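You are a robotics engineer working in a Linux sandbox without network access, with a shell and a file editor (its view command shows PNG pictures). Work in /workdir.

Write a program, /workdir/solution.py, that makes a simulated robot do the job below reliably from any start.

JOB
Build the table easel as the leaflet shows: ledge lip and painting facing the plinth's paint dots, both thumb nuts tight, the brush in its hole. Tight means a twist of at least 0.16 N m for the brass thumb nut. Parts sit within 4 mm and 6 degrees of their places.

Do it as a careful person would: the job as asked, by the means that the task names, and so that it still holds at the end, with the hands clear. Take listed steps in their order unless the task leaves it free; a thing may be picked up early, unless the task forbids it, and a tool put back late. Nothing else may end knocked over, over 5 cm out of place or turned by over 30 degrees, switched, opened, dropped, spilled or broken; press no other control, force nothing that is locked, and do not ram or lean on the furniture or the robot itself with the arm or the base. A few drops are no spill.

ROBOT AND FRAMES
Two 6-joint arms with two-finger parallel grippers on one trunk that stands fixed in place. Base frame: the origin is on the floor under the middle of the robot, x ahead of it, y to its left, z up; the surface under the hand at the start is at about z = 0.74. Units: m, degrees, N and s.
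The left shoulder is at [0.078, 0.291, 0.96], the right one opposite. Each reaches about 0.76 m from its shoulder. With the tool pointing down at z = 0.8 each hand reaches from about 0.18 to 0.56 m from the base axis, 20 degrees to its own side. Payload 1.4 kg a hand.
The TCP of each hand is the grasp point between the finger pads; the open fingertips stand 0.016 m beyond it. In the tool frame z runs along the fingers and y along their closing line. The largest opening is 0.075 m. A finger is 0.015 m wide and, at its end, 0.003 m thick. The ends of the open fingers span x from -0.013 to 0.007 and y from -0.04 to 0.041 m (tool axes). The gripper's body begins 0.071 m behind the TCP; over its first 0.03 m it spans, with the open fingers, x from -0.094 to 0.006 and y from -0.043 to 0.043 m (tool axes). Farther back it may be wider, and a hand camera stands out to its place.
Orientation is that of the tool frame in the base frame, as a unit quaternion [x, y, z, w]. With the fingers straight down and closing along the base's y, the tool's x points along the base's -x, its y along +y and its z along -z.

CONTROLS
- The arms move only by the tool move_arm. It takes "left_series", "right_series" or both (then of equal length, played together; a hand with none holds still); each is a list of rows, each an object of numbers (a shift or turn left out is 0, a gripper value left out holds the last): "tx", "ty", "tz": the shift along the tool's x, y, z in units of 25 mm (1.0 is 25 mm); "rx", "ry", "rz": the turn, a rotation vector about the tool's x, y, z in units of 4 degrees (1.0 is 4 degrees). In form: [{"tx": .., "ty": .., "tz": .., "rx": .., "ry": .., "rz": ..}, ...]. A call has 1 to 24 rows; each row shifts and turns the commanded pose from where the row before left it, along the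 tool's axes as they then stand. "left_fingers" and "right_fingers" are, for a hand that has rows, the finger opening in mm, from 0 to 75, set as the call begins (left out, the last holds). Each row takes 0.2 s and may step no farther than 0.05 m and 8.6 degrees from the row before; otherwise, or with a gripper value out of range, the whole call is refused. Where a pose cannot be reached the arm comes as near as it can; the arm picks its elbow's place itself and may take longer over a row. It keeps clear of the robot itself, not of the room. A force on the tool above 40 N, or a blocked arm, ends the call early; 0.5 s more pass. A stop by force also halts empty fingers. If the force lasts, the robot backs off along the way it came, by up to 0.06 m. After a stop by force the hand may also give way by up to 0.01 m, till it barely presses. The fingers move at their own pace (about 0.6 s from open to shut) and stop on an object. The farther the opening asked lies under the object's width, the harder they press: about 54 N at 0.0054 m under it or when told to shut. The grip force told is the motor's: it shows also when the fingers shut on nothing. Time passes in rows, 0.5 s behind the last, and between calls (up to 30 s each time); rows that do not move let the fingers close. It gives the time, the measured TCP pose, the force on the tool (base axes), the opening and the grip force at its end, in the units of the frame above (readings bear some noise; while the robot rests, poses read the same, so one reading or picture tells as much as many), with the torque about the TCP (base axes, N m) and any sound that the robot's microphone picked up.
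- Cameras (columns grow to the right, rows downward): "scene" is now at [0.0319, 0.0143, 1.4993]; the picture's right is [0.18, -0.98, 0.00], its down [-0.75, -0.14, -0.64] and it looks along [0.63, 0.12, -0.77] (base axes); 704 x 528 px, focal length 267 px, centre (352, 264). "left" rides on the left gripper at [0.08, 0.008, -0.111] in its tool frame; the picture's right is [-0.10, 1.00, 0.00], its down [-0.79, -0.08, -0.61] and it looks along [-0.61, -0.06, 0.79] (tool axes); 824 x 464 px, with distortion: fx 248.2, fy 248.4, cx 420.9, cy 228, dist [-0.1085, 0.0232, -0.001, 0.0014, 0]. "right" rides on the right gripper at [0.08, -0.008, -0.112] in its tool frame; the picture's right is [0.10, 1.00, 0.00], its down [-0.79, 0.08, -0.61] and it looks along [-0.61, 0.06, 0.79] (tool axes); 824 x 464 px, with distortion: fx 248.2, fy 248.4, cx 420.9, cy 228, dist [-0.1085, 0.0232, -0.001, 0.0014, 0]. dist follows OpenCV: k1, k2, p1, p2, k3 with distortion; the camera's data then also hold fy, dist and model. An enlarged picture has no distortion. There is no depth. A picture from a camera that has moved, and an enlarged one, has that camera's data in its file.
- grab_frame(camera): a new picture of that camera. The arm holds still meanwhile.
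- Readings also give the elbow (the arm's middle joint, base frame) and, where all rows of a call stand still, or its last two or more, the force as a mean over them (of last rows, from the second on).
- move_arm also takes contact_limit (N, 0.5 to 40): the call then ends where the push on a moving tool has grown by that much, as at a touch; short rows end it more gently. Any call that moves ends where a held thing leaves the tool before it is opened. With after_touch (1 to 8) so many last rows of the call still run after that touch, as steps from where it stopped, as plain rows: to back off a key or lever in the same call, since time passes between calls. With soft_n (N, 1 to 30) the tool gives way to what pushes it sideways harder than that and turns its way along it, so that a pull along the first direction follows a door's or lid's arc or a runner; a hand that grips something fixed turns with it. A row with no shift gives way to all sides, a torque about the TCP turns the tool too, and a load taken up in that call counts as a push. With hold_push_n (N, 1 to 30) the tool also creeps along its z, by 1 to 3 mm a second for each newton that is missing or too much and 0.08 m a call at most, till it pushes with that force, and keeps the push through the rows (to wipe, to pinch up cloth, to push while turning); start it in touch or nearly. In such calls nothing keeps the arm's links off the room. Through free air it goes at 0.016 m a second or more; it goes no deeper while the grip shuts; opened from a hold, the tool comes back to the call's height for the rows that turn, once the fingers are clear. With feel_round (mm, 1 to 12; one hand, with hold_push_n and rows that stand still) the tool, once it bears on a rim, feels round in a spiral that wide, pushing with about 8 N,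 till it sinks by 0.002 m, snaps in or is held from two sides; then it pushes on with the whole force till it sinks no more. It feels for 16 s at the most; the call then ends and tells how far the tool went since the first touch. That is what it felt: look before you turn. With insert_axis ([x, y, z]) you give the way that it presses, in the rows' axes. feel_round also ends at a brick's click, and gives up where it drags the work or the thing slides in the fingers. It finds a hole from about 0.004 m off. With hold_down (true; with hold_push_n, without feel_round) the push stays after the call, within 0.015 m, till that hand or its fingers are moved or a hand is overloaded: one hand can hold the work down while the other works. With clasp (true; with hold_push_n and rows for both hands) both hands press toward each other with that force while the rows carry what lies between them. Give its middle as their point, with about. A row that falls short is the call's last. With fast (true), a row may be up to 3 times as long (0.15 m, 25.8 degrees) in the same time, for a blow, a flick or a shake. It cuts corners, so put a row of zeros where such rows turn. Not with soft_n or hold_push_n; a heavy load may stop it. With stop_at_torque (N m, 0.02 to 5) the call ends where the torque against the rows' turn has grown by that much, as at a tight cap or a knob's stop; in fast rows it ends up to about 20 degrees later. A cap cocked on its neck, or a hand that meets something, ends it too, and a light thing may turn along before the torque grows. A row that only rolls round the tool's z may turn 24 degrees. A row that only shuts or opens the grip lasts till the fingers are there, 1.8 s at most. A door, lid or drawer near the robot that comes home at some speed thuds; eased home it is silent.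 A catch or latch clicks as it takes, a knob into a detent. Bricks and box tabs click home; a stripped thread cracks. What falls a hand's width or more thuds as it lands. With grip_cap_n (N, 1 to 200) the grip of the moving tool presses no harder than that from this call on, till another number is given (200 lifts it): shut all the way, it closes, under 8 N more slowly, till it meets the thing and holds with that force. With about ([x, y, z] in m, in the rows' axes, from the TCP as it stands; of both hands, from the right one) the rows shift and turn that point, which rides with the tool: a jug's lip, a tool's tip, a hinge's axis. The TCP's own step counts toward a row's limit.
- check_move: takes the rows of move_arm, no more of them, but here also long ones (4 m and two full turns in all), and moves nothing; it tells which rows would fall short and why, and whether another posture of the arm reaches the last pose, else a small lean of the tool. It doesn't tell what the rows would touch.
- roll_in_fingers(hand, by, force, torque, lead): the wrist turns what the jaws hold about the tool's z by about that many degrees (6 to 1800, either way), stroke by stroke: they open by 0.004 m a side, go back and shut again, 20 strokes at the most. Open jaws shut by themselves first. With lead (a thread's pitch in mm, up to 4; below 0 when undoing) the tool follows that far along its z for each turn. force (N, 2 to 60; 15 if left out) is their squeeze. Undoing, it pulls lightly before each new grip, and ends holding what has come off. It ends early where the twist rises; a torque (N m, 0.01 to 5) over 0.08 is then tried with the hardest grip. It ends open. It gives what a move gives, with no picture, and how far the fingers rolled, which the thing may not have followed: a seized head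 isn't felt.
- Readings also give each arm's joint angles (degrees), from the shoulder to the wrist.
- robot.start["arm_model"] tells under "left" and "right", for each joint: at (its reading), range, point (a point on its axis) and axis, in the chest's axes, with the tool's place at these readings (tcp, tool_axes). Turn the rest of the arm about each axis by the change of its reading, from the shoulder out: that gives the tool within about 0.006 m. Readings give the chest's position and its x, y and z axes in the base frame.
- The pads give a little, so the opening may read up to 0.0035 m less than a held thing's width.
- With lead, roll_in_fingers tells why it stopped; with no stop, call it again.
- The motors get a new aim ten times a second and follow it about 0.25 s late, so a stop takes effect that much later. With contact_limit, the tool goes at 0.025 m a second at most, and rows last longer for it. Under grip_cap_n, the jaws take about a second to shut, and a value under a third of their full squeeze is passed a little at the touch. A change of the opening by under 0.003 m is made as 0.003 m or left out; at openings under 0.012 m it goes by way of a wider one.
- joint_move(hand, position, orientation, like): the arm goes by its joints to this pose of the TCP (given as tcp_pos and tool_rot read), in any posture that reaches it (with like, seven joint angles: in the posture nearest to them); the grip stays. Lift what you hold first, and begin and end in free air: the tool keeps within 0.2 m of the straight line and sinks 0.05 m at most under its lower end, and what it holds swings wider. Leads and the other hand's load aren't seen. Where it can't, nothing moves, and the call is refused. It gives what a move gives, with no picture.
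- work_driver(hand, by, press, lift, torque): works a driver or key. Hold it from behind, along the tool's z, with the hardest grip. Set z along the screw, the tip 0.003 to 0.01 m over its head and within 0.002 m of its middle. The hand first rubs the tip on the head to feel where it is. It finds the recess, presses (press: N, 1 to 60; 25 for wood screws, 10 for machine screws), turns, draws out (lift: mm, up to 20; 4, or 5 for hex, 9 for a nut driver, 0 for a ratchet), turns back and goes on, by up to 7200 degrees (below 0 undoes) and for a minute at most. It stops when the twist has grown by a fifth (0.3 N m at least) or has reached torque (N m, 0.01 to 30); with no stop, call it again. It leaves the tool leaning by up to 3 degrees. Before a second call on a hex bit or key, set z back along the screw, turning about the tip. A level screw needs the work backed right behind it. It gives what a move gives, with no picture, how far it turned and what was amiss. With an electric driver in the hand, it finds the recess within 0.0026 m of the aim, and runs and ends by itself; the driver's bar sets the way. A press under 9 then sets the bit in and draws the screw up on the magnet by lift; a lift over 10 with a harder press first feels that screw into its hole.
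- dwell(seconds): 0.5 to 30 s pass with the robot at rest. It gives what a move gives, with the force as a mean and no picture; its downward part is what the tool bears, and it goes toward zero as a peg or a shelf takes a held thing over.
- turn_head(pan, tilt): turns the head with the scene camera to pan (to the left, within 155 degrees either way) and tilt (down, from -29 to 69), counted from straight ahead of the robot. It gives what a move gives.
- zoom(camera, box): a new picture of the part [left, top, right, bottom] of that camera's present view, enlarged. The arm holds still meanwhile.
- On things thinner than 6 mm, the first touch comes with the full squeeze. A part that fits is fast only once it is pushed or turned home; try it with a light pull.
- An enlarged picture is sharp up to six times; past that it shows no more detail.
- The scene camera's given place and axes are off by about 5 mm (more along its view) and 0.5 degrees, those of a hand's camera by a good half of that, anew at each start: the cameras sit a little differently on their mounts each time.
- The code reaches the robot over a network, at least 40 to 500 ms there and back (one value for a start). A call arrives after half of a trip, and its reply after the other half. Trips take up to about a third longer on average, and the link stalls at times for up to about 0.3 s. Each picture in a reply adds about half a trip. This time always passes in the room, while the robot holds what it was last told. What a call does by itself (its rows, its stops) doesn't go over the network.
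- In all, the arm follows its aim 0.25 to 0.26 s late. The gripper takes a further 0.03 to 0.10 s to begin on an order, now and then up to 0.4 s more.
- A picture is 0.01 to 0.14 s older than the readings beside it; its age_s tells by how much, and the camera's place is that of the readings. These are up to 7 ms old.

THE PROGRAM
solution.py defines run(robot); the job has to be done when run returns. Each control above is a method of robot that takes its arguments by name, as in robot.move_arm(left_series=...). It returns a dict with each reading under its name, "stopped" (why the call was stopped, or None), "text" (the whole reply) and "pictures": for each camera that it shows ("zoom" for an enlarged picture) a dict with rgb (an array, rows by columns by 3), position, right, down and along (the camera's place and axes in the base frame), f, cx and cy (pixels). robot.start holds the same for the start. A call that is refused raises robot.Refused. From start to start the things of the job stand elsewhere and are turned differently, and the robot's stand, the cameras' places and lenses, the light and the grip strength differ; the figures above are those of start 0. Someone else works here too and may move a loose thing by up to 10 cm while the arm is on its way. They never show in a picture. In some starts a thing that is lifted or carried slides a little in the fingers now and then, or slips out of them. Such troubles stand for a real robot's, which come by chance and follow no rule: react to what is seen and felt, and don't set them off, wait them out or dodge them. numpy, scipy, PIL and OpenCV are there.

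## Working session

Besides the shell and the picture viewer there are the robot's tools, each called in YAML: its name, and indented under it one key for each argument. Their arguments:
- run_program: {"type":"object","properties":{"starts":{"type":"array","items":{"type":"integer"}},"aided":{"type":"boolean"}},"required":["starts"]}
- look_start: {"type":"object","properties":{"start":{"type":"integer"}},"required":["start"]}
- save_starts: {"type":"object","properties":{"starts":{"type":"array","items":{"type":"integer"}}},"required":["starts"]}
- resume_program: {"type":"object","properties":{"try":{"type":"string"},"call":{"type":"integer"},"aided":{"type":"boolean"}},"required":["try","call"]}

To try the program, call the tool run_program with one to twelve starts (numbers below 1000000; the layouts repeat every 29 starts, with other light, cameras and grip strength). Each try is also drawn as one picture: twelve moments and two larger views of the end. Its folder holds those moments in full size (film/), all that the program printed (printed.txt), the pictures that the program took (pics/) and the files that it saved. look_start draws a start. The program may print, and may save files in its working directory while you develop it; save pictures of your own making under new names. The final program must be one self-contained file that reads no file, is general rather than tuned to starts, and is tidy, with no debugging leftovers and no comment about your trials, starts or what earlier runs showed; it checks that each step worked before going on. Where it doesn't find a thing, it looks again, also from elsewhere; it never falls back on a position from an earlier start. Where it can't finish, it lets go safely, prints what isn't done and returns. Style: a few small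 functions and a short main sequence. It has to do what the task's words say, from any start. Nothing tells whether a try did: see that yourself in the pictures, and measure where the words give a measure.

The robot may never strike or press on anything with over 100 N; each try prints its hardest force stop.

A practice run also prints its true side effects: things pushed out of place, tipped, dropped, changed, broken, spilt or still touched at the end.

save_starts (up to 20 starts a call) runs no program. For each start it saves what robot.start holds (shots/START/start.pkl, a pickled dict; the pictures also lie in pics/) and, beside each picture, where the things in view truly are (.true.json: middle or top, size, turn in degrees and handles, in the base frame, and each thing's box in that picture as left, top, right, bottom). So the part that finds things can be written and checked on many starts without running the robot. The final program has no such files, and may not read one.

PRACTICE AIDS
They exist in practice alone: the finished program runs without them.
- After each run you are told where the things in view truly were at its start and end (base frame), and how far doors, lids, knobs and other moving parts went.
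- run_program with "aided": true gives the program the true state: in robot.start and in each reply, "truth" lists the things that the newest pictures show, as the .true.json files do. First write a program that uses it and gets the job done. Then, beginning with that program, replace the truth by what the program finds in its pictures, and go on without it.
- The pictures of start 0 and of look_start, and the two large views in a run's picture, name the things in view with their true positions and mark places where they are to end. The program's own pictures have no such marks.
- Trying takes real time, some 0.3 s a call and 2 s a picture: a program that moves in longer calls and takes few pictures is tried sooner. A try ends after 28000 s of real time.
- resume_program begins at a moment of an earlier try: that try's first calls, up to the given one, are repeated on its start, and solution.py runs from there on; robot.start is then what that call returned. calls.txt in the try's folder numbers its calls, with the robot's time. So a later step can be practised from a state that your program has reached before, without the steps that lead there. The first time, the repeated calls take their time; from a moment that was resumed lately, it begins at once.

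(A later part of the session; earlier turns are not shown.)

```bash
cd /workdir; cat src/h_skills.py src/i_fit.py
```

```text
# ---------------------------------------------------------------- taking up and setting down

IN_HAND = np.array([1.5, 0.4, 1.5, 0.8, 1.5, 0.8])  # how a part may lie when it is gripped, in the tool's axes
SLID = np.array([5, 0.3, 5, 0.6, 7, 0.6])  # and how it may slide in the fingers later
WORK_X = 365.0  # the plinth is drawn this near, to bring the whole easel within reach


def room_for(shape, way, margin):
    low, high = np.sort(apply(way, shape.corners), 0)[[0, -1]] + [[-margin], [margin]]
    return Shape(12).solid(box((low[0], high[0]), (low[1], high[1]), (3, 60)))


class Handler(Bench):
    def choose(self, thing, seat=None, T=None):
        """The cost, arm and grasp that are best for taking the thing from where it lies, or from T, to a seat."""
        plans, fixed = [], self.bodies(thing, *self.arms)
        for arm in self.arms:
            costs = pick_costs(arm, thing.kind, thing.pose() if T is None else T, fixed)
            usable = np.flatnonzero(np.isfinite(costs))
            if seat is None:
                costs += GRASPS[thing.kind].undercut
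            elif len(usable):
                held = GRASPS[thing.kind].held[usable]
                costs[usable] += place_costs(arm, thing.kind, self.plinth.pose() @ seat, held, fixed)[0]
            plans.append((costs.min(), arm, costs.argmin()))
        return min(plans, key=lambda plan: plan[0])

    def pick(self, thing, seat=None, doubting=True):
        """Takes the thing up, if possible in a way that suits the seat. Gives the arm that holds it."""
        cost, arm, grasp = self.choose(thing, seat)
        if np.isinf(cost):
            cost, arm, grasp = self.choose(thing)
        if np.isinf(cost):
            self.make_room(thing)
            return self.pick(thing, seat)
        grasps = GRASPS[thing.kind]
        self.park(self.other(arm))
        arm.fingers(grasps.opening)
        self.go(arm, arm.joints(backed_off(thing.pose() @ grasps.taken[grasp])))
        thing.loosen(2 * NUDGED)
        for distance in (20, 0):
            view = self.look(arm.camera, thing)
            score = self.observe(thing, view)
            if doubting and score < 0.72 and self.reconsider(thing, view, max(score + 0.08, 0.66)):
                return self.pick(thing, seat, False)
            if not score:
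                thing.lose()
                self.locate(thing)
                raise Trouble(f'the {thing.kind} was not where it had been')
            tool = backed_off(thing.pose() @ grasps.taken[grasp], distance)
            arm.line(tool, 8)
        arm.settle(tool, 2, [1, 1, 1])
        arm.fingers(0, 10.0 if grasps.skew[grasp] else 200.0)
        if not -4 < arm.width() - grasps.width < 4 + abs(grasps.skew[grasp]) / 2:
            arm.fingers(grasps.opening)
            thing.lose()
            raise Trouble(f'the {thing.kind} was not gripped')
        lying = inv(arm.pose()) @ thing.pose() @ grasps.taken[grasp]
        arm.held = thing.put(arm.pose() @ shift(lying[0, 3], 0, lying[2, 3]) @ inv(grasps.held[grasp]), IN_HAND, arm)
        lifted = shift(z=35) @ arm.pose()
        if grasps.skew[grasp]:
            with contextlib.suppress(Trouble):
                arm.line(shift(z=-12) @ lifted, 6)
            arm.fingers(0)
        arm.line(lifted, 6)
        self.check_grip(arm)
        if thing.kind == 'canvas' and grasps.skew[grasp]:
            self.mind_board(arm.camera, grasps.skew[grasp] / 2)
        return arm

    def make_room(self, thing):
        """Moves away the loose part that keeps the hands from the thing."""
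        for other in self.parts:
            if other.known and other.seat is None and 0 < norm((other.pose() - thing.pose())[:3, 3]) < 200:
                other.known = False
                helps = np.isfinite(self.choose(thing)[0])
                other.known = True
                if helps and np.isfinite(self.choose(other)[0]):
                    return self.set_down(self.pick(other), keep_free=[(room_for(thing.shape, UP, 70), thing.pose())])
        self.fetch(thing)

    def fetch(self, thing):
        """Hooks the shut fingertips behind a thing that cannot be gripped where it lies, and draws it away."""
        def hooks(way):
            corners = apply(thing.pose(), thing.shape.corners)
            tip = corners.mean(0) + way * (((corners - corners.mean(0)) @ way).max() + 10)
            return shift(*tip[:2], corners[:, 2].min() + min(7, np.ptp(corners[:, 2]) / 3)) @ postures @ shift(z=-16)

        fixed, plans = self.bodies(thing, *self.arms), []
        postures = products(pointing(ALL_ROUND, range(0, 66, 8)), turn('z', [0, 90, -90, 110, -110]))
        for arm, way in itertools.product(self.arms, turn('z', np.arange(-90, 91, 22.5))[:, :3, 0]):
            lane = shift(*np.outer(-way, np.arange(10, 71, 10))) @ shift(z=4) @ thing.pose()
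            pull = 10 * np.cumprod(clearance([(thing.shape, lane)], fixed, 2.0) > 0).sum()
            if pull >= 30:
                tools, far = hooks(way), norm(apply(inv(arm.shoulder) @ lane[0], np.zeros((1, 3))))
                costs = strain(arm, [shift(z=35) @ tools, tools, shift(*-pull * way) @ tools], 0, fixed,
                               abs(postures[:, :3, 1] @ way) > 0.7 * abs(postures[:, :3, 0] @ way))
                plans.append((costs.min() + far / 5 - pull / 30, arm, way, pull, costs.argmin()))
        cost, arm, way, pull, best = min(plans, key=lambda plan: plan[0], default=[np.inf] * 5)
        if np.isfinite(cost):
            self.park(self.other(arm))
            arm.fingers(0)
            self.go(arm, arm.joints(shift(z=35) @ hooks(way)[best]))
            self.see(thing, arm.camera)
            arm.settle(hooks(way)[best], 3, [1, 1, 1])
            arm.line(shift(*-pull * way) @ hooks(way)[best], 5)
            arm.line(shift(*5 * way) @ shift(z=45) @ arm.pose())
        thing.lose()
        raise Trouble(f'the {thing.kind} was out of reach')

    def holds(self, arm):
        return arm.held is not None and arm.grips(GRASPS[arm.held.kind].width)

    def check_grip(self, arm):
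        """Looks at how the part lies in the fingers, and feels whether it is still there."""
        if not self.holds(arm):
            raise Trouble(f'the {arm.held.kind} slipped out of the fingers')
        view = self.look(arm.camera, arm.held)
        for size in (0.2, 1, 2):
            arm.held.loosen(size * SLID)
            if self.observe(arm.held, view):
                break

    def release(self, arm):
        thing = arm.held
        arm.relax()
        arm.fingers(GRASPS[thing.kind].width + 14)
        arm.held = None
        return thing.put(thing.pose(), [2, 2, 2, 1, 1, 3])

    def withdraw(self, arm):
        """Draws the empty hand back by the freest way."""
        T = arm.pose()
        ways = np.array([backed_off(T, 50), T @ shift(z=-50), shift(z=50) @ T])
        stages = [T @ twist(part * untwist(inv(T) @ ways)) for part in (0.4, 0.7, 1)]
        solved = [arm.solve(stage) for stage in stages]
        merit = sum(clearance(arm.bodies(q), self.bodies(arm), 6.0) + np.minimum(room, 0) * 3 for q, room in solved)
        q, room = arm.solve(between(T, ways[merit.argmax()], 8))
        if room[0] > -2:
            with contextlib.suppress(NoWay):
                arm.follow(q[np.cumprod(room > -2, dtype=bool)], 8)

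    def free_spots(self, thing, fixed):
        """Poses in which the thing would lie on the table or on a board, with room around it."""
        way = RESTS[thing.kind][0][0]
        low, high = np.sort(apply(way, thing.shape.corners), 0)[[0, -1]]
        x, y, angle = rng.uniform([200, -450, 0], [600, 650, 360], (4000, 3)).T
        spots = shift(x, y, TABLE + rng.choice([0, 8], len(x))) @ turn('z', angle)
        below = apply(spots, box((low[0] - 8, high[0] + 8), (low[1] - 8, high[1] + 8), [-3]))
        borne = np.any([(shape.distance(apply(inv(T), below)) < 0).all(1) for shape, T in fixed], 0)
        spots = spots[borne & (below[..., 0].min(1) > belief.table_front + 15)]
        return spots[clearance([(room_for(thing.shape, way, 18), spots)], fixed, 2.0) > 0] @ shift(z=-low[2]) @ way

    def set_down(self, arm, seat=None, keep_free=()):
        """Lays the held part on a free spot, if possible one from which it can be taken to its seat."""
        thing, fixed = arm.held, self.bodies(arm.held, *self.arms)
        spots = self.free_spots(thing, fixed + list(keep_free))
        if thing.kind == 'brush':
            fingers = inv(thing.own())[:3, 2]
            spots = spots @ turn('z', -90 - np.degrees(np.arctan2(fingers[1], fingers[0])))
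        tools = spots @ inv(thing.own())
        gaps = np.maximum(0, 1.5 + apply(spots, thing.shape.corners)[..., 2].min(1)
                          - apply(tools, hand_shape(GRASPS[thing.kind].width).corners)[..., 2].min(1))
        tools = shift(z=gaps) @ tools
        costs = strain(arm, [tools, backed_off(tools), shift(z=35) @ tools], GRASPS[thing.kind].width + 14, fixed)
        costs += norm(spots[:, :2, 3] - [WORK_X, self.plinth.pose()[1, 3]], axis=1) / 100
        seat, later = FITTINGS[thing.kind].seats[0] if seat is None else seat, {}
        for i in np.argsort(costs)[:min(25, np.isfinite(costs).sum())]:
            later[i] = min(self.choose(thing, seat, spots[i])[0], 20 + self.choose(thing, None, spots[i])[0])
            if later[i] < 3 + len(later) / 2:
                break
        if not later:
            raise Trouble(f'there is no room to set the {thing.kind} down')
        best = min(later, key=later.get)
        spot = spots[best]
        self.park(self.other(arm))
        self.go(arm, arm.joints(shift(z=35) @ tools[best]))
        self.check_grip(arm)
        arm.line(shift(z=gaps[best] - 4) @ spot @ inv(thing.own()), 4)
        self.release(arm).put(shift(*thing.pose()[:2, 3] - spot[:2, 3]) @ spot, [2, 2, 2, 1, 1, 3])
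        self.withdraw(arm)

    def recover(self):
        """Frees the hands after a step that did not work."""
        for arm in self.arms:
            if self.holds(arm):
                self.mind_plinth()
                self.set_down(arm)
            elif arm.held:
                self.release(arm).lose()
            elif 5 < arm.width() < 35 and arm.reply[arm.name + '_grip_force'] > 3:
                arm.fingers(arm.opening + 14)
            if clearance(arm.bodies(arm.q[None]), self.bodies(arm))[0] < 12:
                self.withdraw(arm)


# ---------------------------------------------------------------- fitting a part

class Fitter(Handler):
    takers, rim = (), 0  # the fitted things that the part in hand is to go into or over, and the height where it meets them

    def waggle(self, thing, degrees):
        """Allows for the play of the uprights in the plinth, with which the whole easel sways."""
        if thing is self.plinth:
            return thing.loosen(degrees * NUDGED)
        foot = inv(shift(*thing.seat[:2, 3], -10)) @ thing.base
        sways = untwist(inv(foot) @ np.array([turn('x', degrees), turn('y', degrees)]) @ foot)
        belief.fade(thing.slots, 1, sways.T @ sways)
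        thing.loosen(degrees * np.array([0.7, 0.7, 0.3, 0.3 + (thing.kind != 'upright'), 0.3, 0.7]))

    def meet(self, thing, seat, kind):
        """Takes the things of this kind as those that the part is to meet next."""
        self.takers = [t for t in self.things if t.kind == kind
                       and (t is self.plinth or t.seat is not None and abs(t.seat[1, 3] - seat[1, 3]) < 100)]
        self.rim = seat[2, 3] + thing.shape.low[2] + FITTINGS[thing.kind].mouths[kind]
        for taker in self.takers:
            if taker.parent:
                self.waggle(taker.put(self.plinth.pose() @ taker.seat, [0.7, 0.7, 0.7, 0.3, 0.3, 0.5], self.plinth), 1)

    def goal(self, seat):
        """The seat in the base frame, moved to where the things that take the part are seen to stand."""
        ends = [(t, np.array([[POST_X, y, self.rim]])) for t in self.takers for y in (-POST_Y, POST_Y)
                if t.parent and max(abs(y - t.seat[1, 3]), abs(y - seat[1, 3])) < 100]
        if ends:
            moved = np.vstack([apply(t.own() @ inv(t.seat), end) - end for t, end in ends])
            seat = shift(*moved.mean(0)[:2]) @ seat @ turn('z', np.degrees((moved[0, 0] - moved[-1, 0]) / (2 * POST_Y)))
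        return self.plinth.pose() @ seat

    def off(self, thing, seat):
        """How far the thing's foot lies off where it would be on its seat."""
        return ((thing.pose() - self.goal(seat)) @ shift(z=thing.shape.low[2]))[:3, 3]

    def inspect(self, thing, seat):
        """Looks at the thing and at what takes it, with every camera that has it in view. Gives the scores."""
        foot = apply(thing.pose(), thing.shape.points[thing.shape.points[:, 2] < thing.shape.low[2] + 50])
        around, views = np.vstack([foot + [0, 0, -25], foot + [30, 30, 0], foot - [30, 30, 0]]), []
        for camera in [arm.camera for arm in sorted(self.arms, key=lambda arm: arm.held is None)] + [self.head]:
            lens, T = self.lenses[camera.kind], inv(camera.pose()) @ thing.pose()
            if sight_test(lens, camera, thing.shape, self.screens(thing))(T, thing.shape.points).mean() > 0.12:
                whole = [apply(thing.pose(), thing.shape.points)] * (thing.parent is camera.parent)
                views.append(self.look(camera, points=np.vstack([around] + whole)))
        for taker in self.takers:
            for degrees in (0.3, 1.2):
                self.waggle(taker, degrees)
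                if sum(self.observe(taker, view) for view in views):
                    break
        for size in (0.06, 1) if thing.seat is None else [0]:
            thing.loosen(size * SLID)
            scores = np.array([self.observe(thing, view) for view in views])
            if (scores > 0).sum() >= min(len(views), 2):
                break
        return scores

    def line_up(self, arm, seat, height):
        """Brings the held part to rest at a height above its seat, till it is seen to be right over it."""
        thing = arm.held
        for _ in range(3):
            tool = shift(z=height) @ self.goal(seat) @ inv(thing.own())
            if norm((tool - arm.pose())[:3, 3]) > 5:
                arm.line(shift(z=4) @ tool, 8)
            arm.settle(tool, tip=thing.own() @ shift(z=thing.shape.low[2]))
            self.inspect(thing, seat)
            if norm(self.off(thing, seat)[:2]) < 1:
                break

    def carry(self, arm, seat, lowest):
        """Brings the held part over its seat, and the other hand's camera beside it."""
        thing, fitting = arm.held, FITTINGS[arm.held.kind]
        above, low = (shift(z=z) @ self.goal(seat) @ inv(thing.own()) for z in (fitting.depth + 15, lowest))
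        self.go(arm, arm.joints(above))
        self.check_grip(arm)
        foot = apply(thing.pose(), some(thing.shape.points[thing.shape.points[:, 2] < thing.shape.low[2] + 3], 8))
        sides = apply(thing.pose(), 1.04 * some(thing.shape.points[thing.shape.points[:, 2] < thing.shape.low[2] + 40], 24))
        self.watch(self.other(arm), np.vstack([foot - [0, 0, 5], foot - [0, 0, 12], sides]), arm.camera.pose()[:3, 3],
                   arm.bodies(arm.joints(low)) * (fitting.depth > 40))

    def press(self, arm, seat, height, force=0, sway=0):
        """Lowers the held part toward a height above its seat, pushing and circling. Gives the height it is at."""
        thing, now = arm.held, self.off(arm.held, seat)[2]
        part = np.linspace(0, 1, 13 if sway else int(abs(now - height) / 3) + 3)[1:]
        x, y = sway * abs(np.sin(np.pi * part)) ** 0.5 * [np.cos(4 * np.pi * part), np.sin(4 * np.pi * part)]
        poses = shift(x, y, now + part * (height - now)) @ self.goal(seat)
        arm.trace(arm.joints(poses @ inv(thing.own())), (0, 0, -force), thing.own() @ shift(z=thing.shape.low[2]))
        return self.off(thing, seat)[2]

    def rub(self, arm, seat, height, reach):
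        """Rubs the held part lightly on the rim that it rests on, in a widening spiral."""
        thing, part = arm.held, np.linspace(0, 1, 23)
        radius = (reach + 2 * part - 1) * np.minimum(1, 12 * np.minimum(part, 1 - part))
        poses = shift(radius * np.cos(20 * part), radius * np.sin(20 * part), height) @ self.goal(seat)
        poses = poses @ turn('z', radius / 8 * np.sin(31 * part))
        arm.trace(arm.joints(poses @ inv(thing.own())), (0, 0, -1.2), thing.own() @ shift(z=thing.shape.low[2]))

    def enter(self, arm, seat, mouth, free):
        """Gets the held part past a rim. If it hangs free, it is first lined up by sight."""
        thing, inside, dip = arm.held, max(mouth - 6, 2.5), max(mouth - 10, -2)
        for again, reach in enumerate((4, 4, 5, 6, 4, 8)):
            if free:
                self.line_up(arm, seat, mouth + 5)
            elif again:
                self.press(arm, seat, mouth + 7)
            height = self.press(arm, seat, dip)
            if height > inside - 2:
                self.rub(arm, seat, height, reach)
                self.press(arm, seat, dip)
            self.inspect(thing, seat)
            *aside, height = self.off(thing, seat)
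            if height < inside and norm(aside) < 4:
                return
        raise Trouble(f'the {thing.kind} does not go in')

    def lower(self, arm, seat, height):
        """Slides the held part down to a height above its seat, shaking it where it binds."""
        now, stalls = self.off(arm.held, seat)[2], 0
        while now > height + 2 + stalls:
            aim = max(now - (8 if stalls else 15), height - 2)
            before, now = now, self.press(arm, seat, aim, 2 * stalls, 2 * (stalls > 0))
            stalls = stalls + 1 if now > before - 4 else 0
            if stalls > 1 and now < FITTINGS[arm.held.kind].slide / 2:
                return
            if stalls > 3:
                raise Trouble(f'the {arm.held.kind} binds')

    def confirm(self, arm, thing):
        """Makes sure that the thing is on its seat."""
        self.takers = ()
        for again in range(4):
            if again:
                self.park(self.other(arm))
                self.watch(arm, apply(thing.pose(), some(thing.shape.points, 16)))
                self.waggle(thing, 1)
            seen = np.maximum(self.inspect(thing, thing.seat) - 0.5, 0).sum() > 0.2
            if seen and np.max(apply(thing.own() - thing.seat, thing.shape.corners)[:, 2]) < 3:
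                return
        thing.seat = None
        if not seen:
            thing.lose()
        raise Trouble(f'the {thing.kind} is not on its seat')

    def insert(self, arm, seat):
        """Puts the held part on its seat; where the grasp does not allow that, sets it down for a new one."""
        thing, fitting = arm.held, FITTINGS[arm.held.kind]
        cost, turned, lowest = (values[0] for values in place_costs(
            arm, thing.kind, self.plinth.pose() @ seat, inv(thing.own())[None], self.bodies(thing, *self.arms), -2))
        if np.isinf(cost):
            return self.set_down(arm, seat)
        seat = seat @ turned
        (kind, mouth), *later = fitting.mouths.items()
        self.meet(thing, seat, kind)
        self.carry(arm, seat, lowest)
        self.inspect(thing, seat)
        try:
            if fitting.depth > mouth + 10:
                arm.settle(shift(z=fitting.depth + 8) @ self.goal(seat) @ inv(thing.own()), 2)
            self.enter(arm, seat, mouth, True)
            for kind, mouth in later:
                self.meet(thing, seat, kind)
                self.inspect(thing, seat)
                self.lower(arm, seat, mouth + 6)
                self.enter(arm, seat, mouth, False)
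            if fitting.slide:
                self.takers = ()
            self.lower(arm, seat, lowest)
        except Trouble:
            if self.holds(arm):
                arm.line(shift(z=fitting.depth + 12 - self.off(thing, seat)[2]) @ arm.pose(), 5)
                raise
        self.release(arm).put(self.goal(seat), [0.5, 0.5, 1, 0.7, 0.7, 1], self.plinth).seat = seat
        self.withdraw(arm)
        self.confirm(arm, thing)
```

```bash
cd /workdir; cat src/j_job.py
```

```text
# ---------------------------------------------------------------- the steps of the job

TIGHT = 0.3  # N m beyond the friction of a free nut
NUT_HEIGHT = 178.0


class Builder(Fitter):
    fast = ()  # the nuts that are tight

    def clear_lane(self):
        """Moves parts away that lie where the plinth is to be drawn."""
        T = self.plinth.pose()
        lane = shift(np.linspace(WORK_X - T[0, 3] - 12, 0, 4)) @ T
        hook = T @ shift(45)
        for thing in [t for t in self.parts if t.known and t.seat is None]:
            ahead = (inv(T) @ thing.pose())[0, 3] < 60
            blocking = clearance([(self.plinth.shape, lane if ahead else hook[None])], [(thing.shape, thing.pose())])
            if blocking.min() < 2 and (ahead or abs(thing.pose()[1, 3] - T[1, 3]) < 70):
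                self.set_down(self.pick(thing), keep_free=[(self.plinth.shape, P) for P in [*lane, hook]])

    def draw_plinth(self):
        """Hooks the open fingertips behind the plinth and draws it near."""
        def hook(x):
            edge = shift(x, self.plinth.pose()[1, 3], TABLE + 26) @ shift(70)
            return edge @ pointing(0, tilts) @ shift(-7, 0, 16 / np.cos(np.radians(tilts)) - 16)

        self.mind_plinth()
        if self.plinth.pose()[0, 3] < WORK_X + 18:
            return
        self.clear_lane()
        tilts = np.arange(5.0, 55, 5)
        start, end = hook(self.plinth.pose()[0, 3] + 12), hook(WORK_X)
        fixed = self.bodies(self.plinth, *self.arms)
        costs = np.array([strain(arm, [shift(z=45) @ start, start, end], 75, fixed) + tilts / 15 for arm in self.arms])
        side, best = np.unravel_index(costs.argmin(), costs.shape)
        if np.isinf(costs.min()):
            raise Trouble('the plinth is out of reach')
        arm = self.arms[side]
        self.park(self.other(arm))
        arm.fingers(75)
        self.go(arm, arm.joints(shift(z=45) @ start[best]))
        if not self.see(self.plinth, arm.camera):
            raise Trouble('the plinth was not where it had been')
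        arm.line(hook(self.plinth.pose()[0, 3] + 12)[best], 8)
        before = arm.pose()
        arm.trace(arm.joints(between(before, end[best], 20)), np.outer(np.minimum(np.arange(20) / 4, 1), [-8, 0, -5]))
        self.plinth.put(shift(arm.pose()[0, 3] - before[0, 3] + 12) @ self.plinth.pose(), [8, 8, 0, 0, 0, 5])
        arm.line(shift(15) @ arm.pose())
        arm.line(shift(z=45) @ arm.pose())
        self.see(self.plinth, arm.camera)
        self.park(arm)
        self.mind_plinth()
        if self.plinth.pose()[0, 3] > WORK_X + 18:
            raise Trouble('the plinth did not come near enough')

    def next_part(self, kind):
        """The part and the seat to go on with, paired so that the other seat can be served too."""
        parts = [t for t in self.parts if t.kind == kind]
        loose = [t if t.known else self.locate(t) for t in parts if t.seat is None]
        seats = [seat for seat in FITTINGS[kind].seats
                 if not any(t.seat is not None and abs(t.seat[1, 3] - seat[1, 3]) < 1 for t in parts)]
        if len(loose) == 1:
            return loose[0], seats[0]
        costs = np.array([[min(self.choose(t, seat)[0], 30) for seat in seats] for t in loose])
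        pairs = [(0, 0), (1, 1)] if np.trace(costs) < np.trace(costs[::-1]) else [(0, 1), (1, 0)]
        part, seat = min(pairs, key=lambda pair: costs[pair])
        return loose[part], seats[seat]

    def fit(self, kind, count=1):
        """Fits parts of this kind till so many are on their seats."""
        for _ in range(4):
            if sum(t.kind == kind and t.seat is not None for t in self.parts) >= count:
                return
            thing, seat = self.next_part(kind)
            arm = self.pick(thing, seat)
            self.mind_plinth()
            self.insert(arm, seat)
        raise Trouble(f'no grasp brings the {kind} to its seat')

    def plan_strokes(self, centre):
        """The arm, the tilt and the widest run of falling headings at which a hand can turn a nut."""
        plans, headings = [], np.arange(270, -271, -7.5)
        for arm, tilt in itertools.product(self.arms, (13, 18, 8)):
            tools = centre @ pointing(headings, tilt) @ shift(z=-11)
            usable = np.isfinite(strain(arm, [shift(z=-7) @ tools, shift(z=12) @ tools], 42, [])).tolist()
            runs = [list(run) for ok, run in itertools.groupby(range(len(headings)), usable.__getitem__) if ok]
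            if runs:
                run = max(runs, key=len)
                run = run[max(0, len(run) - 23) // 2:][:23]
                plans.append((len(run) - abs(tilt - 13) / 2, arm, tilt, headings[run]))
        if not plans or max(plan[0] for plan in plans) < 4:
            raise Trouble('the nut is out of reach')
        return max(plans, key=lambda plan: plan[0])[1:]

    def stroke(self, arm, grip, headings, readings):
        """Turns the gripped nut, by small steps once it resists. Notes the torques, and tells whether it is tight."""
        heading = headings[0]
        while heading > headings[-1] + 1:
            free = np.median(readings)
            if min(readings[-2:]) > free + TIGHT:
                return True
            aim = headings[-1] if max(readings[-2:]) < free + 0.09 else heading - 3
            path = np.linspace(heading, aim, int((heading - aim) / 7.6) + 3)[1:]
            arm.trace(arm.joints(grip(path)), (0, 0, -1), **{'stop_at_torque': 0.15} if heading - aim > 3 else {})
            stopped = arm.reply['stopped']
            heading = path[abs(arm.joints(grip(path)) - arm.q).max(1).argmin()] if stopped else aim
            readings.append(free + 0.15 if stopped else arm.torque())
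        return False

    def tighten(self, nut):
        """Screws the nut down, half a turn at a time, till it is tight."""
        def grip(heading):
            return shift(z=sunk) @ centre @ pointing(heading, tilt) @ shift(z=-11)

        self.mind_plinth()
        centre, sunk = shift(*nut.pose()[:3, 3]) @ shift(z=2.5), 0
        arm, tilt, headings = self.plan_strokes(centre)
        self.park(self.other(arm))
        arm.fingers(44)
        self.go(arm, arm.joints(shift(z=12) @ grip(headings[0])[0]))
        self.see(nut, arm.camera)
        centre = shift(*(nut.pose() + self.plinth.pose() @ nut.seat)[:2, 3] / 2, centre[2, 3])
        arm.line(grip(headings[0])[0], 4)
        readings, tight, floor = [0.06] * 40, False, self.plinth.pose()[2, 3] + NUT_HEIGHT + 2.5 - centre[2, 3]
        for _ in range(int(3600 / np.ptp(headings))):
            arm.settle(grip(headings[0])[0], 2.5, [1, 1, 1])
            arm.fingers(0)
            gripped = arm.grips(GRASPS['nut'].width)
            tight = gripped and self.stroke(arm, grip, headings, readings)
            arm.relax()
            arm.fingers(44)
            if tight or not gripped:
                break
            sunk = max(sunk - np.ptp(headings) / 360, min(floor, 0))
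            arm.trace(arm.joints(grip(headings[::-1])))
        nut.put(shift(z=(floor if tight else sunk) - 2.5) @ centre, [2, 2, 1 if tight else 3, 1, 1, 0], self.plinth)
        self.withdraw(arm)
        self.confirm(arm, nut)
        if not tight:
            raise Trouble('the nut does not become tight')

    def fasten(self, count):
        """Puts the next nut on its stud and tightens it."""
        self.fit('nut', count)
        self.tighten(next(t for t in self.parts if t.kind == 'nut' and t.seat is not None and t not in self.fast))
        self.fast = [t for t in self.parts if t.kind == 'nut' and t.seat is not None]

    def attempt(self, step, *arguments, tries=7):
        for again in range(tries):
            try:
                if again:
                    self.recover()
                return step(*arguments)
            except (Trouble, self.robot.Refused) as trouble:
                problem = trouble
        raise Trouble(problem)

    def clear_away(self):
        self.park(*self.arms)


def run(robot):
    job = Builder(robot)
    steps = [('finding the parts', job.survey),
             ('calibrating the left arm', job.calibrate, job.arms[0]),
             ('calibrating the right arm', job.calibrate, job.arms[1]),
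             ('drawing the plinth near', job.draw_plinth),
             ('first upright', job.fit, 'upright'), ('second upright', job.fit, 'upright', 2),
             ('first spacer', job.fit, 'spacer'), ('second spacer', job.fit, 'spacer', 2),
             ('ledge', job.fit, 'ledge'), ('canvas', job.fit, 'canvas'),
             ('clamp bar', job.fit, 'clamp bar'), ('top rail', job.fit, 'rail'),
             ('first nut', job.fasten, 1), ('second nut', job.fasten, 2),
             ('brush', job.fit, 'brush'), ('moving the hands away', job.clear_away)]
    for number, (name, *step) in enumerate(steps):
        try:
            job.attempt(*step)
        except Trouble as trouble:
            print(f'Stopped: {trouble}. Not done:', ', '.join(step[0] for step in steps[number:]))
            with contextlib.suppress(Trouble):
                job.attempt(job.recover, tries=2)
                job.attempt(job.clear_away, tries=2)
            return
    print('The easel is built.')
```

```bash
cd /workdir; grep -n "STEP\|REPLY\|TROUBLE\|watch\|choose\|PICKED" runs/042_start118/log.txt | grep -v "torque grew" | awk -F'[][ ]' '{ if ($2>235 && $2<330) print }' | cut -c1-420; echo; grep -n "STEP\|REPLY\|TROUBLE\|watch\|choose\|PICKED" runs/042_start124/log.txt | grep -v "torque grew" | awk -F'[][ ]' '{ if ($2>270 && $2<340) print }' | cut -c1-420
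```

```text
242:[251 425s] STEP 8 fit ['ledge'] cpu 50
243:[251 425s]   choose ledge [315.8 421.8 761.4] 0.0 4.1 left tilt 5 skew 0
249:[261 445s] PICKED ledge left w 53.3 [-11.0 29.5 10.0]
252:[267 461s]    REPLY move_arm None {'right hand out of reach, approached as far as the arm can': "row 11 (row 11: the arm would meet the robot's body; short by 0.007 m and 1.0 degrees)", 'the right forearm leant on something, up to 4 N': ''} [('right', [96.4, 10.6, 0.0, 133.3, -36.3, 162.0, -106.2], [0.2, -2.4, 1.8])]
253:[267 461s]   watch right True [109.1 -40.0 1099.2]
264:[271 464s]    REPLY move_arm None {'the right forearm leant on something, up to 5 N': ''} [('left', [38.8, 24.7, 0.0, 76.0, 80.3, 94.2, -50.4], [2.1, -2.8, 0.0])]
290:[286 486s]    REPLY move_arm None {'the right forearm leant on something, up to 4 N': ''} [('left', [38.9, 24.8, 0.0, 92.9, 62.2, 94.8, -50.4], [-0.8, 0.3, 0.7])]
293:[288 491s]    REPLY move_arm None {'the right forearm leant on something, up to 4 N': ''} [('left', [38.9, 26.3, 0.0, 96.4, 57.3, 94.8, -50.4], [-0.2, -0.8, -0.3])]
300:[294 503s]    REPLY move_arm None {'the right forearm leant on something, up to 5 N': ''} [('left', [38.9, 31.4, 0.0, 102.0, 46.6, 94.8, -50.4], [-0.2, 0.2, 0.7])]
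307:[300 508s] STEP 9 fit ['canvas'] cpu 57
308:[300 508s]   choose canvas [531.5 410.8 797.8] 0.0 0.4 left tilt 0 skew 0
313:[312 533s] PICKED canvas left w 11.1 [-0.4 20.6 37.3]
316:[317 546s]   watch right True [91.1 -44.5 1062.9]

290:[290 518s] STEP 9 fit ['canvas'] cpu 65
291:[290 518s]   choose canvas [574.6 264.6 798.1] 0.0 4.5 left tilt 30 skew 20
295:[299 537s]    REPLY move_arm stopped in row 5 (left hand): the held thing left the tool; the commanded pose is now the  {} [('left', [0.5, 55.1, 0.0, 48.9, 66.9, 59.7, -82.5], [2.1, 0.0, -1.1])]
296:[299 537s] TROUBLE the left arm stopped in row 5 (left hand): the held thing left the tool; the commanded pose is now the measured one ['line', 'follow', '_t', 'trace', 'send', 'call']
300:[304 539s] PICKED canvas left w 10.9 [-0.3 -19.7 38.1]
303:[309 555s]    REPLY move_arm None {'right hand out of reach, approached as far as the arm can': "row 20 (row 20: the arm would meet the robot's body; short by 0.021 m and 6.0 degrees)"} [('right', [95.3, 11.2, 0.0, 101.8, 72.2, 147.5, 15.9], [1.1, -2.4, -0.3])]
304:[309 555s] TROUBLE the right arm is out of reach, approached as far as the arm can ['travel', 'follow', '_t', 'trace', 'send', 'call']
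305:[311 562s]   watch right True [202.9 -242.8 1053.4]
```

```bash
cd /workdir; awk -F'[][ ]' '{ if ($2>140 && $2<215) print }' runs/042_start55/log.txt | grep -v "  obs" | cut -c1-220
```

```text
[141 249s]   press [10] {} -> [0.4 -0.5 10.0] [-0.1 0.2 0.0] [0.7, 0.2, 0.3]
[143 249s]   inspect upright 2 [-0.1 -0.3 10.1] [-0.1 0.1 0.1]
[144 252s]   press [-2.0 0.0 0.0] {} -> [0.1 -0.0 0.5] [-0.1 -0.0 -0.0] [-0.3, 0.2, 3.6]
[149 256s]   inspect upright 2 [-0.3 0.1 0.3] [0.1 0.0 -1.7]
[149 256s] SEATED upright [24.9 85.2 83.3] [0.2 0.1 0.3 0.1 0.0 -1.7]
[149 256s] STEP 5 fit ['upright', 2] cpu 36
[149 256s]   choose upright [489.5 -255.9 748.9] -85.0 4.3 right tilt 85 skew 0
[153 268s]   search upright right v64 0.66 [491.2 -258.4 752.8 89.9 0.3 0.6]
[156 273s]   settle 0 [-0.7 0.0 -0.1] [0.1 -0.2 -0.1] droop [0.2 1.3 -0.7 0.0 0.0 0.0]
[159 276s] PICKED upright right w 15.2 [-0.3 9.2 0.1]
[164 288s]   watch left True [148.9 119.1 1028.3]
[167 288s]   inspect upright 3 [0.7 -4.4 35.1] [-1.7 0.1 -0.4]
[172 299s]   settle 4 [-0.2 0.3 -0.2] [0.0 0.0 -0.0] droop [2.3 0.8 0.0 0.0 -0.3 -0.1]
[175 299s]   inspect upright 3 [-1.0 0.4 24.9] [0.0 -0.1 -0.0]
[176 303s]   settle 1 [-0.0 -0.1 -0.4] [0.1 0.1 0.3] droop [2.3 0.8 0.2 0.1 -0.5 -0.0]
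[179 303s]   inspect upright 3 [-0.6 -0.1 24.8] [0.1 -0.3 -0.1]
[180 306s]   press [10] {} -> [0.5 0.2 10.6] [-0.1 0.2 -0.1] [-0.6, 0.2, 0.9]
[183 306s]   inspect upright 3 [0.5 0.0 10.7] [-0.1 0.2 -0.1]
[184 309s]   press [-2.0 0.0 0.0] {} -> [0.1 1.5 6.0] [-0.5 0.4 0.6] [-2.7, -2.6, 5.7]
[185 311s]   press [-2.0 0.0 0.0] {} -> [0.5 1.3 6.0] [-0.6 0.6 0.7] [-3.1, -1.9, 5.1]
[186 314s]   press [-2.0 2.0 2.0] {} -> [-0.1 2.0 5.6] [-0.6 0.6 0.9] [-0.8, -1.4, 6.9]
[187 317s]   press [-2.0 4.0 2.0] {} -> [-0.2 2.2 5.3] [-0.9 0.6 0.8] [-0.8, -1.5, 8.1]
[188 321s]   press [-2.0 6.0 2.0] {} -> [-0.2 2.3 5.1] [-0.8 0.8 0.8] [-0.2, -1.0, 9.4]
[188 321s] TROUBLE the upright binds ['run', 'attempt', 'fit', 'insert', 'lower']
[198 343s] SETDOWN upright [499.0 -74.5 748.0 89.9 5.7 5.7]
[198 343s]   choose upright [499.0 -74.5 748.0] -85.0 3.3 right tilt 54 skew 0
[209 361s]   settle 5 [0.9 0.5 6.6] [-0.1 0.1 -0.2] droop [2.3 1.6 0.0 0.0 0.0 0.0]
[212 364s] PICKED upright right w 15.2 [-0.3 14.5 27.3]
```

```bash
cd /workdir; grep -H "leant\|robot's body" runs/0[34]*/log.txt | cut -c1-420 | sed 's/REPLY move_arm None//' | awk '{print substr($0,1,50), substr($0, length($0)-130)}' | head -40; grep -c "leant" runs/0[34]*/printed.txt | grep -v ":0"
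```

```text
runs/032_start4/log.txt:[1770 2968s]     {'the rig {'the right forearm leant on something, up to 11 N': ''} [('right', [41.4, 45.0, 0.0, 93.0, 50.6, 117.0, -66.4], [2.0, -1.6, 2.0])]
runs/032_start4/log.txt:[1772 2972s]     {'the rig {'the right forearm leant on something, up to 15 N': ''} [('right', [41.7, 50.5, 0.0, 92.9, 45.1, 118.0, -66.0], [0.9, -0.1, 4.3])]
runs/033_start19/log.txt:[315 550s]     {'right ha t the robot's body; short by 0.019 m and 2.0 degrees)"} [('right', [72.2, 59.2, 0.0, 60.8, 87.5, 117.2, -56.0], [0.2, -2.2, -0.5])]
runs/033_start19/log.txt:[316 551s]     {'right ha  the robot's body; short by 0.016 m and 2.0 degrees)"} [('right', [72.2, 59.2, 0.0, 60.8, 87.5, 117.2, -56.0], [-0.5, -2.2, -0.2])]
runs/033_start19/log.txt:[317 552s]     {'right ha t the robot's body; short by 0.016 m and 2.0 degrees)"} [('right', [72.2, 59.2, 0.0, 60.8, 87.5, 117.2, -56.0], [0.0, -2.1, -1.2])]
runs/033_start19/log.txt:[318 553s]     {'right ha et the robot's body; short by 0.016 m and 2.0 degrees)"} [('right', [72.2, 59.2, 0.0, 60.7, 87.5, 117.2, -56.0], [0.9, -1.3, 0.7])]
runs/033_start19/log.txt:[319 554s]     {'right ha t the robot's body; short by 0.016 m and 2.0 degrees)"} [('right', [72.2, 59.2, 0.0, 60.7, 87.5, 117.2, -56.0], [-0.1, -2.0, 0.3])]
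runs/033_start19/log.txt:[320 555s]     {'right ha t the robot's body; short by 0.016 m and 2.0 degrees)"} [('right', [72.2, 59.2, 0.0, 60.7, 87.5, 117.2, -56.0], [0.0, -2.0, -1.3])]
runs/038_start61/log.txt:[193 350s]     {'right ha t the robot's body; short by 0.011 m and 1.0 degrees)"} [('right', [79.9, -18.7, 0.0, 60.6, 25.3, 117.2, 76.8], [0.3, -0.3, -2.3])]
runs/038_start66/log.txt:[370 622s]     {'right ha et the robot's body; short by 0.013 m and 4.0 degrees)"} [('right', [94.9, 5.0, 0.0, 97.6, 77.5, 143.1, -72.7], [1.5, -3.6, -1.8])]
runs/039_start70/log.txt:[158 264s]     {'right ha eet the robot's body; short by 0.017 m and 2.0 degrees)"} [('right', [85.4, 10.7, 0.0, 51.2, -2.8, 154.6, 45.8], [0.3, 0.6, -1.6])]
runs/039_start73/log.txt:[335 531s]     {'right ha t the robot's body; short by 0.015 m and 4.0 degrees)"} [('right', [95.0, 8.9, 0.0, 109.5, 45.4, 155.6, -96.7], [-0.1, -1.0, 1.7])]
runs/042_start118/log.txt:[267 461s]     {'right h the right forearm leant on something, up to 4 N': ''} [('right', [96.4, 10.6, 0.0, 133.3, -36.3, 162.0, -106.2], [0.2, -2.4, 1.8])]
runs/042_start118/log.txt:[271 464s]     {'the rig    {'the right forearm leant on something, up to 5 N': ''} [('left', [38.8, 24.7, 0.0, 76.0, 80.3, 94.2, -50.4], [2.1, -2.8, 0.0])]
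runs/042_start118/log.txt:[286 486s]     {'the rig    {'the right forearm leant on something, up to 4 N': ''} [('left', [38.9, 24.8, 0.0, 92.9, 62.2, 94.8, -50.4], [-0.8, 0.3, 0.7])]
runs/042_start118/log.txt:[288 491s]     {'the rig  {'the right forearm leant on something, up to 4 N': ''} [('left', [38.9, 26.3, 0.0, 96.4, 57.3, 94.8, -50.4], [-0.2, -0.8, -0.3])]
runs/042_start118/log.txt:[294 503s]     {'the rig   {'the right forearm leant on something, up to 5 N': ''} [('left', [38.9, 31.4, 0.0, 102.0, 46.6, 94.8, -50.4], [-0.2, 0.2, 0.7])]
runs/042_start124/log.txt:[309 555s]     {'right h t the robot's body; short by 0.021 m and 6.0 degrees)"} [('right', [95.3, 11.2, 0.0, 101.8, 72.2, 147.5, 15.9], [1.1, -2.4, -0.3])]
```

```bash
cd /workdir; grep "STEP\|PICKED\|SETDOWN\|TROUBLE\|PLINTH\|SEATED\|choose" runs/042_start55/log.txt | cut -c1-200 | head -70
```

```text
[0 0s] STEP 0 survey [] cpu 1
[20 7s] STEP 1 g [] cpu 24
[48 84s] STEP 2 g [] cpu 25
[76 132s] STEP 3 g [] cpu 28
[77 132s]   choose spacer [403.5 -35.6 752.6] None 0.0 left tilt 0 skew 0
[86 148s] PICKED spacer left w 29.2 [0.6 0.1 8.9]
[92 164s] SETDOWN spacer [344.0 -134.4 751.5 0.0 0.0 37.1]
[102 185s] PLINTH [356.4 48.2 766.0 0.0 0.0 0.7]
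[102 185s] STEP 4 fit ['upright'] cpu 32
[102 185s]   choose upright [491.1 -255.4 748.9] 85.0 4.7 right tilt 74 skew 0
[102 185s]   choose upright [491.1 -255.4 748.9] -85.0 4.4 right tilt 85 skew 0
[102 185s]   choose upright [429.9 -256.9 750.4] 85.0 2.9 right tilt 50 skew 0
[102 185s]   choose upright [429.9 -256.9 750.4] -85.0 2.9 right tilt 50 skew 0
[102 185s]   choose upright [429.9 -256.9 750.4] 85.0 2.9 right tilt 50 skew 0
[116 210s] PICKED upright right w 15.2 [-0.3 10.5 26.6]
[149 256s] SEATED upright [24.9 85.2 83.3] [0.2 0.1 0.3 0.1 0.0 -1.7]
[149 256s] STEP 5 fit ['upright', 2] cpu 36
[149 256s]   choose upright [489.5 -255.9 748.9] -85.0 4.3 right tilt 85 skew 0
[159 276s] PICKED upright right w 15.2 [-0.3 9.2 0.1]
[188 321s] TROUBLE the upright binds ['run', 'attempt', 'fit', 'insert', 'lower']
[198 343s] SETDOWN upright [499.0 -74.5 748.0 89.9 5.7 5.7]
[198 343s]   choose upright [499.0 -74.5 748.0] -85.0 3.3 right tilt 54 skew 0
[212 364s] PICKED upright right w 15.2 [-0.3 14.5 27.3]
[233 394s] SEATED upright [25.2 -84.9 82.9] [0.1 -0.2 -0.1 -0.1 -0.0 -0.1]
[233 394s] STEP 6 fit ['spacer'] cpu 45
[233 394s]   choose spacer [539.9 -297.3 753.3] 85.0 5.0 right tilt 54 skew 0
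[233 394s]   choose spacer [539.9 -297.3 753.3] -85.0 3.5 right tilt 40 skew 0
[233 394s]   choose spacer [344.0 -134.4 751.5] 85.0 4.4 left tilt 24 skew -15
[233 394s]   choose spacer [344.0 -134.4 751.5] -85.0 3.5 right tilt 40 skew 0
[233 394s]   choose spacer [539.9 -297.3 753.3] -85.0 3.5 right tilt 40 skew 0
[240 415s]   choose spacer [546.8 -291.3 759.2] -85.0 3.6 right tilt 44 skew 0
[254 436s] PICKED spacer right w 29.4 [0.3 4.9 16.1]
[254 436s] PICKED spacer right w 29.4 [0.3 4.9 16.1]
[291 491s] SEATED spacer [25.1 -85.3 12.0] [-0.1 0.3 -0.0 -0.3 -0.2 0.3]
[291 491s] STEP 7 fit ['spacer', 2] cpu 55
[291 491s]   choose spacer [344.0 -134.4 751.5] 85.0 4.4 left tilt 24 skew -15
[305 523s] PICKED spacer left w 29.4 [0.8 -0.0 11.7]
[493 824s] TROUBLE the spacer does not go in ['run', 'attempt', 'fit', 'insert', 'enter']
[507 864s] SETDOWN spacer [504.5 48.4 751.5 -0.0 -0.0 -116.8]
[507 864s]   choose spacer [504.5 48.4 751.5] 85.0 4.5 left tilt 24 skew 0
[517 878s] PICKED spacer left w 29.4 [-3.5 -0.2 6.2]
[539 912s] SEATED spacer [25.0 85.3 12.2] [-0.3 -0.0 0.2 0.0 -0.1 0.0]
[539 912s] STEP 8 fit ['ledge'] cpu 89
[539 912s]   choose ledge [419.1 348.9 758.7] 0.0 2.3 left tilt 10 skew 0
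[550 934s] PICKED ledge left w 53.6 [-10.6 17.7 7.4]
[577 970s] SEATED ledge [25.0 0.2 30.9] [-0.0 0.2 -1.1 -0.3 0.2 -0.1]
[577 970s] STEP 9 fit ['canvas'] cpu 94
[577 970s]   choose canvas [634.5 349.2 797.7] 0.0 inf left tilt 40 skew 0
[577 970s]   choose canvas [634.5 349.2 797.7] None 4.0 left tilt 60 skew -20
[597 1004s] PICKED canvas left w 11.0 [-0.2 -5.8 31.5]
[605 1023s] SETDOWN canvas [512.1 71.7 790.0 0.0 0.0 176.1]
[605 1023s]   choose canvas [512.1 71.7 790.0] 0.0 1.3 left tilt 0 skew 0
[616 1042s] PICKED canvas left w 11.0 [0.3 20.0 39.1]
[640 1076s] SEATED canvas [24.5 0.9 81.7] [-0.5 0.9 -0.3 -0.1 -0.2 -0.1]
[640 1076s] STEP 10 fit ['clamp bar'] cpu 103
[640 1076s]   choose clamp bar [493.7 387.4 763.1] 0.0 0.2 left tilt 15 skew 0
[651 1097s] PICKED clamp bar left w 31.2 [0.1 2.5 8.4]
[690 1144s] SEATED clamp bar [24.9 2.1 135.3] [-0.1 2.1 0.3 0.0 0.3 0.2]
[690 1144s] STEP 11 fit ['rail'] cpu 109
[690 1144s]   choose rail [561.3 367.9 759.6] 0.0 0.4 left tilt 10 skew 0
[704 1169s] PICKED rail left w 23.0 [-0.0 -0.5 7.7]
[729 1199s] SEATED rail [25.7 1.8 163.8] [-0.7 -1.8 -1.2 0.2 -0.4 -0.2]
[729 1199s] STEP 12 fasten [1] cpu 114
[729 1199s]   choose nut [720.9 -298.8 748.0] 85.0 1.3 right tilt 49 skew 0
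[729 1199s]   choose nut [720.9 -298.8 748.0] -85.0 1.3 right tilt 49 skew 0
[729 1199s]   choose nut [587.1 -394.2 754.0] 85.0 inf left tilt 70 skew 0
[729 1199s]   choose nut [587.1 -394.2 754.0] -85.0 inf left tilt 70 skew 0
[729 1199s]   choose nut [720.9 -298.8 748.0] -85.0 1.3 right tilt 49 skew 0
[739 1220s] PICKED nut right w 26.8 [6.0 3.6 8.8]
[763 1248s] SEATED nut [24.7 -83.5 183.6] [-0.8 -1.2 -1.4 0.0 0.0 0.0]
```

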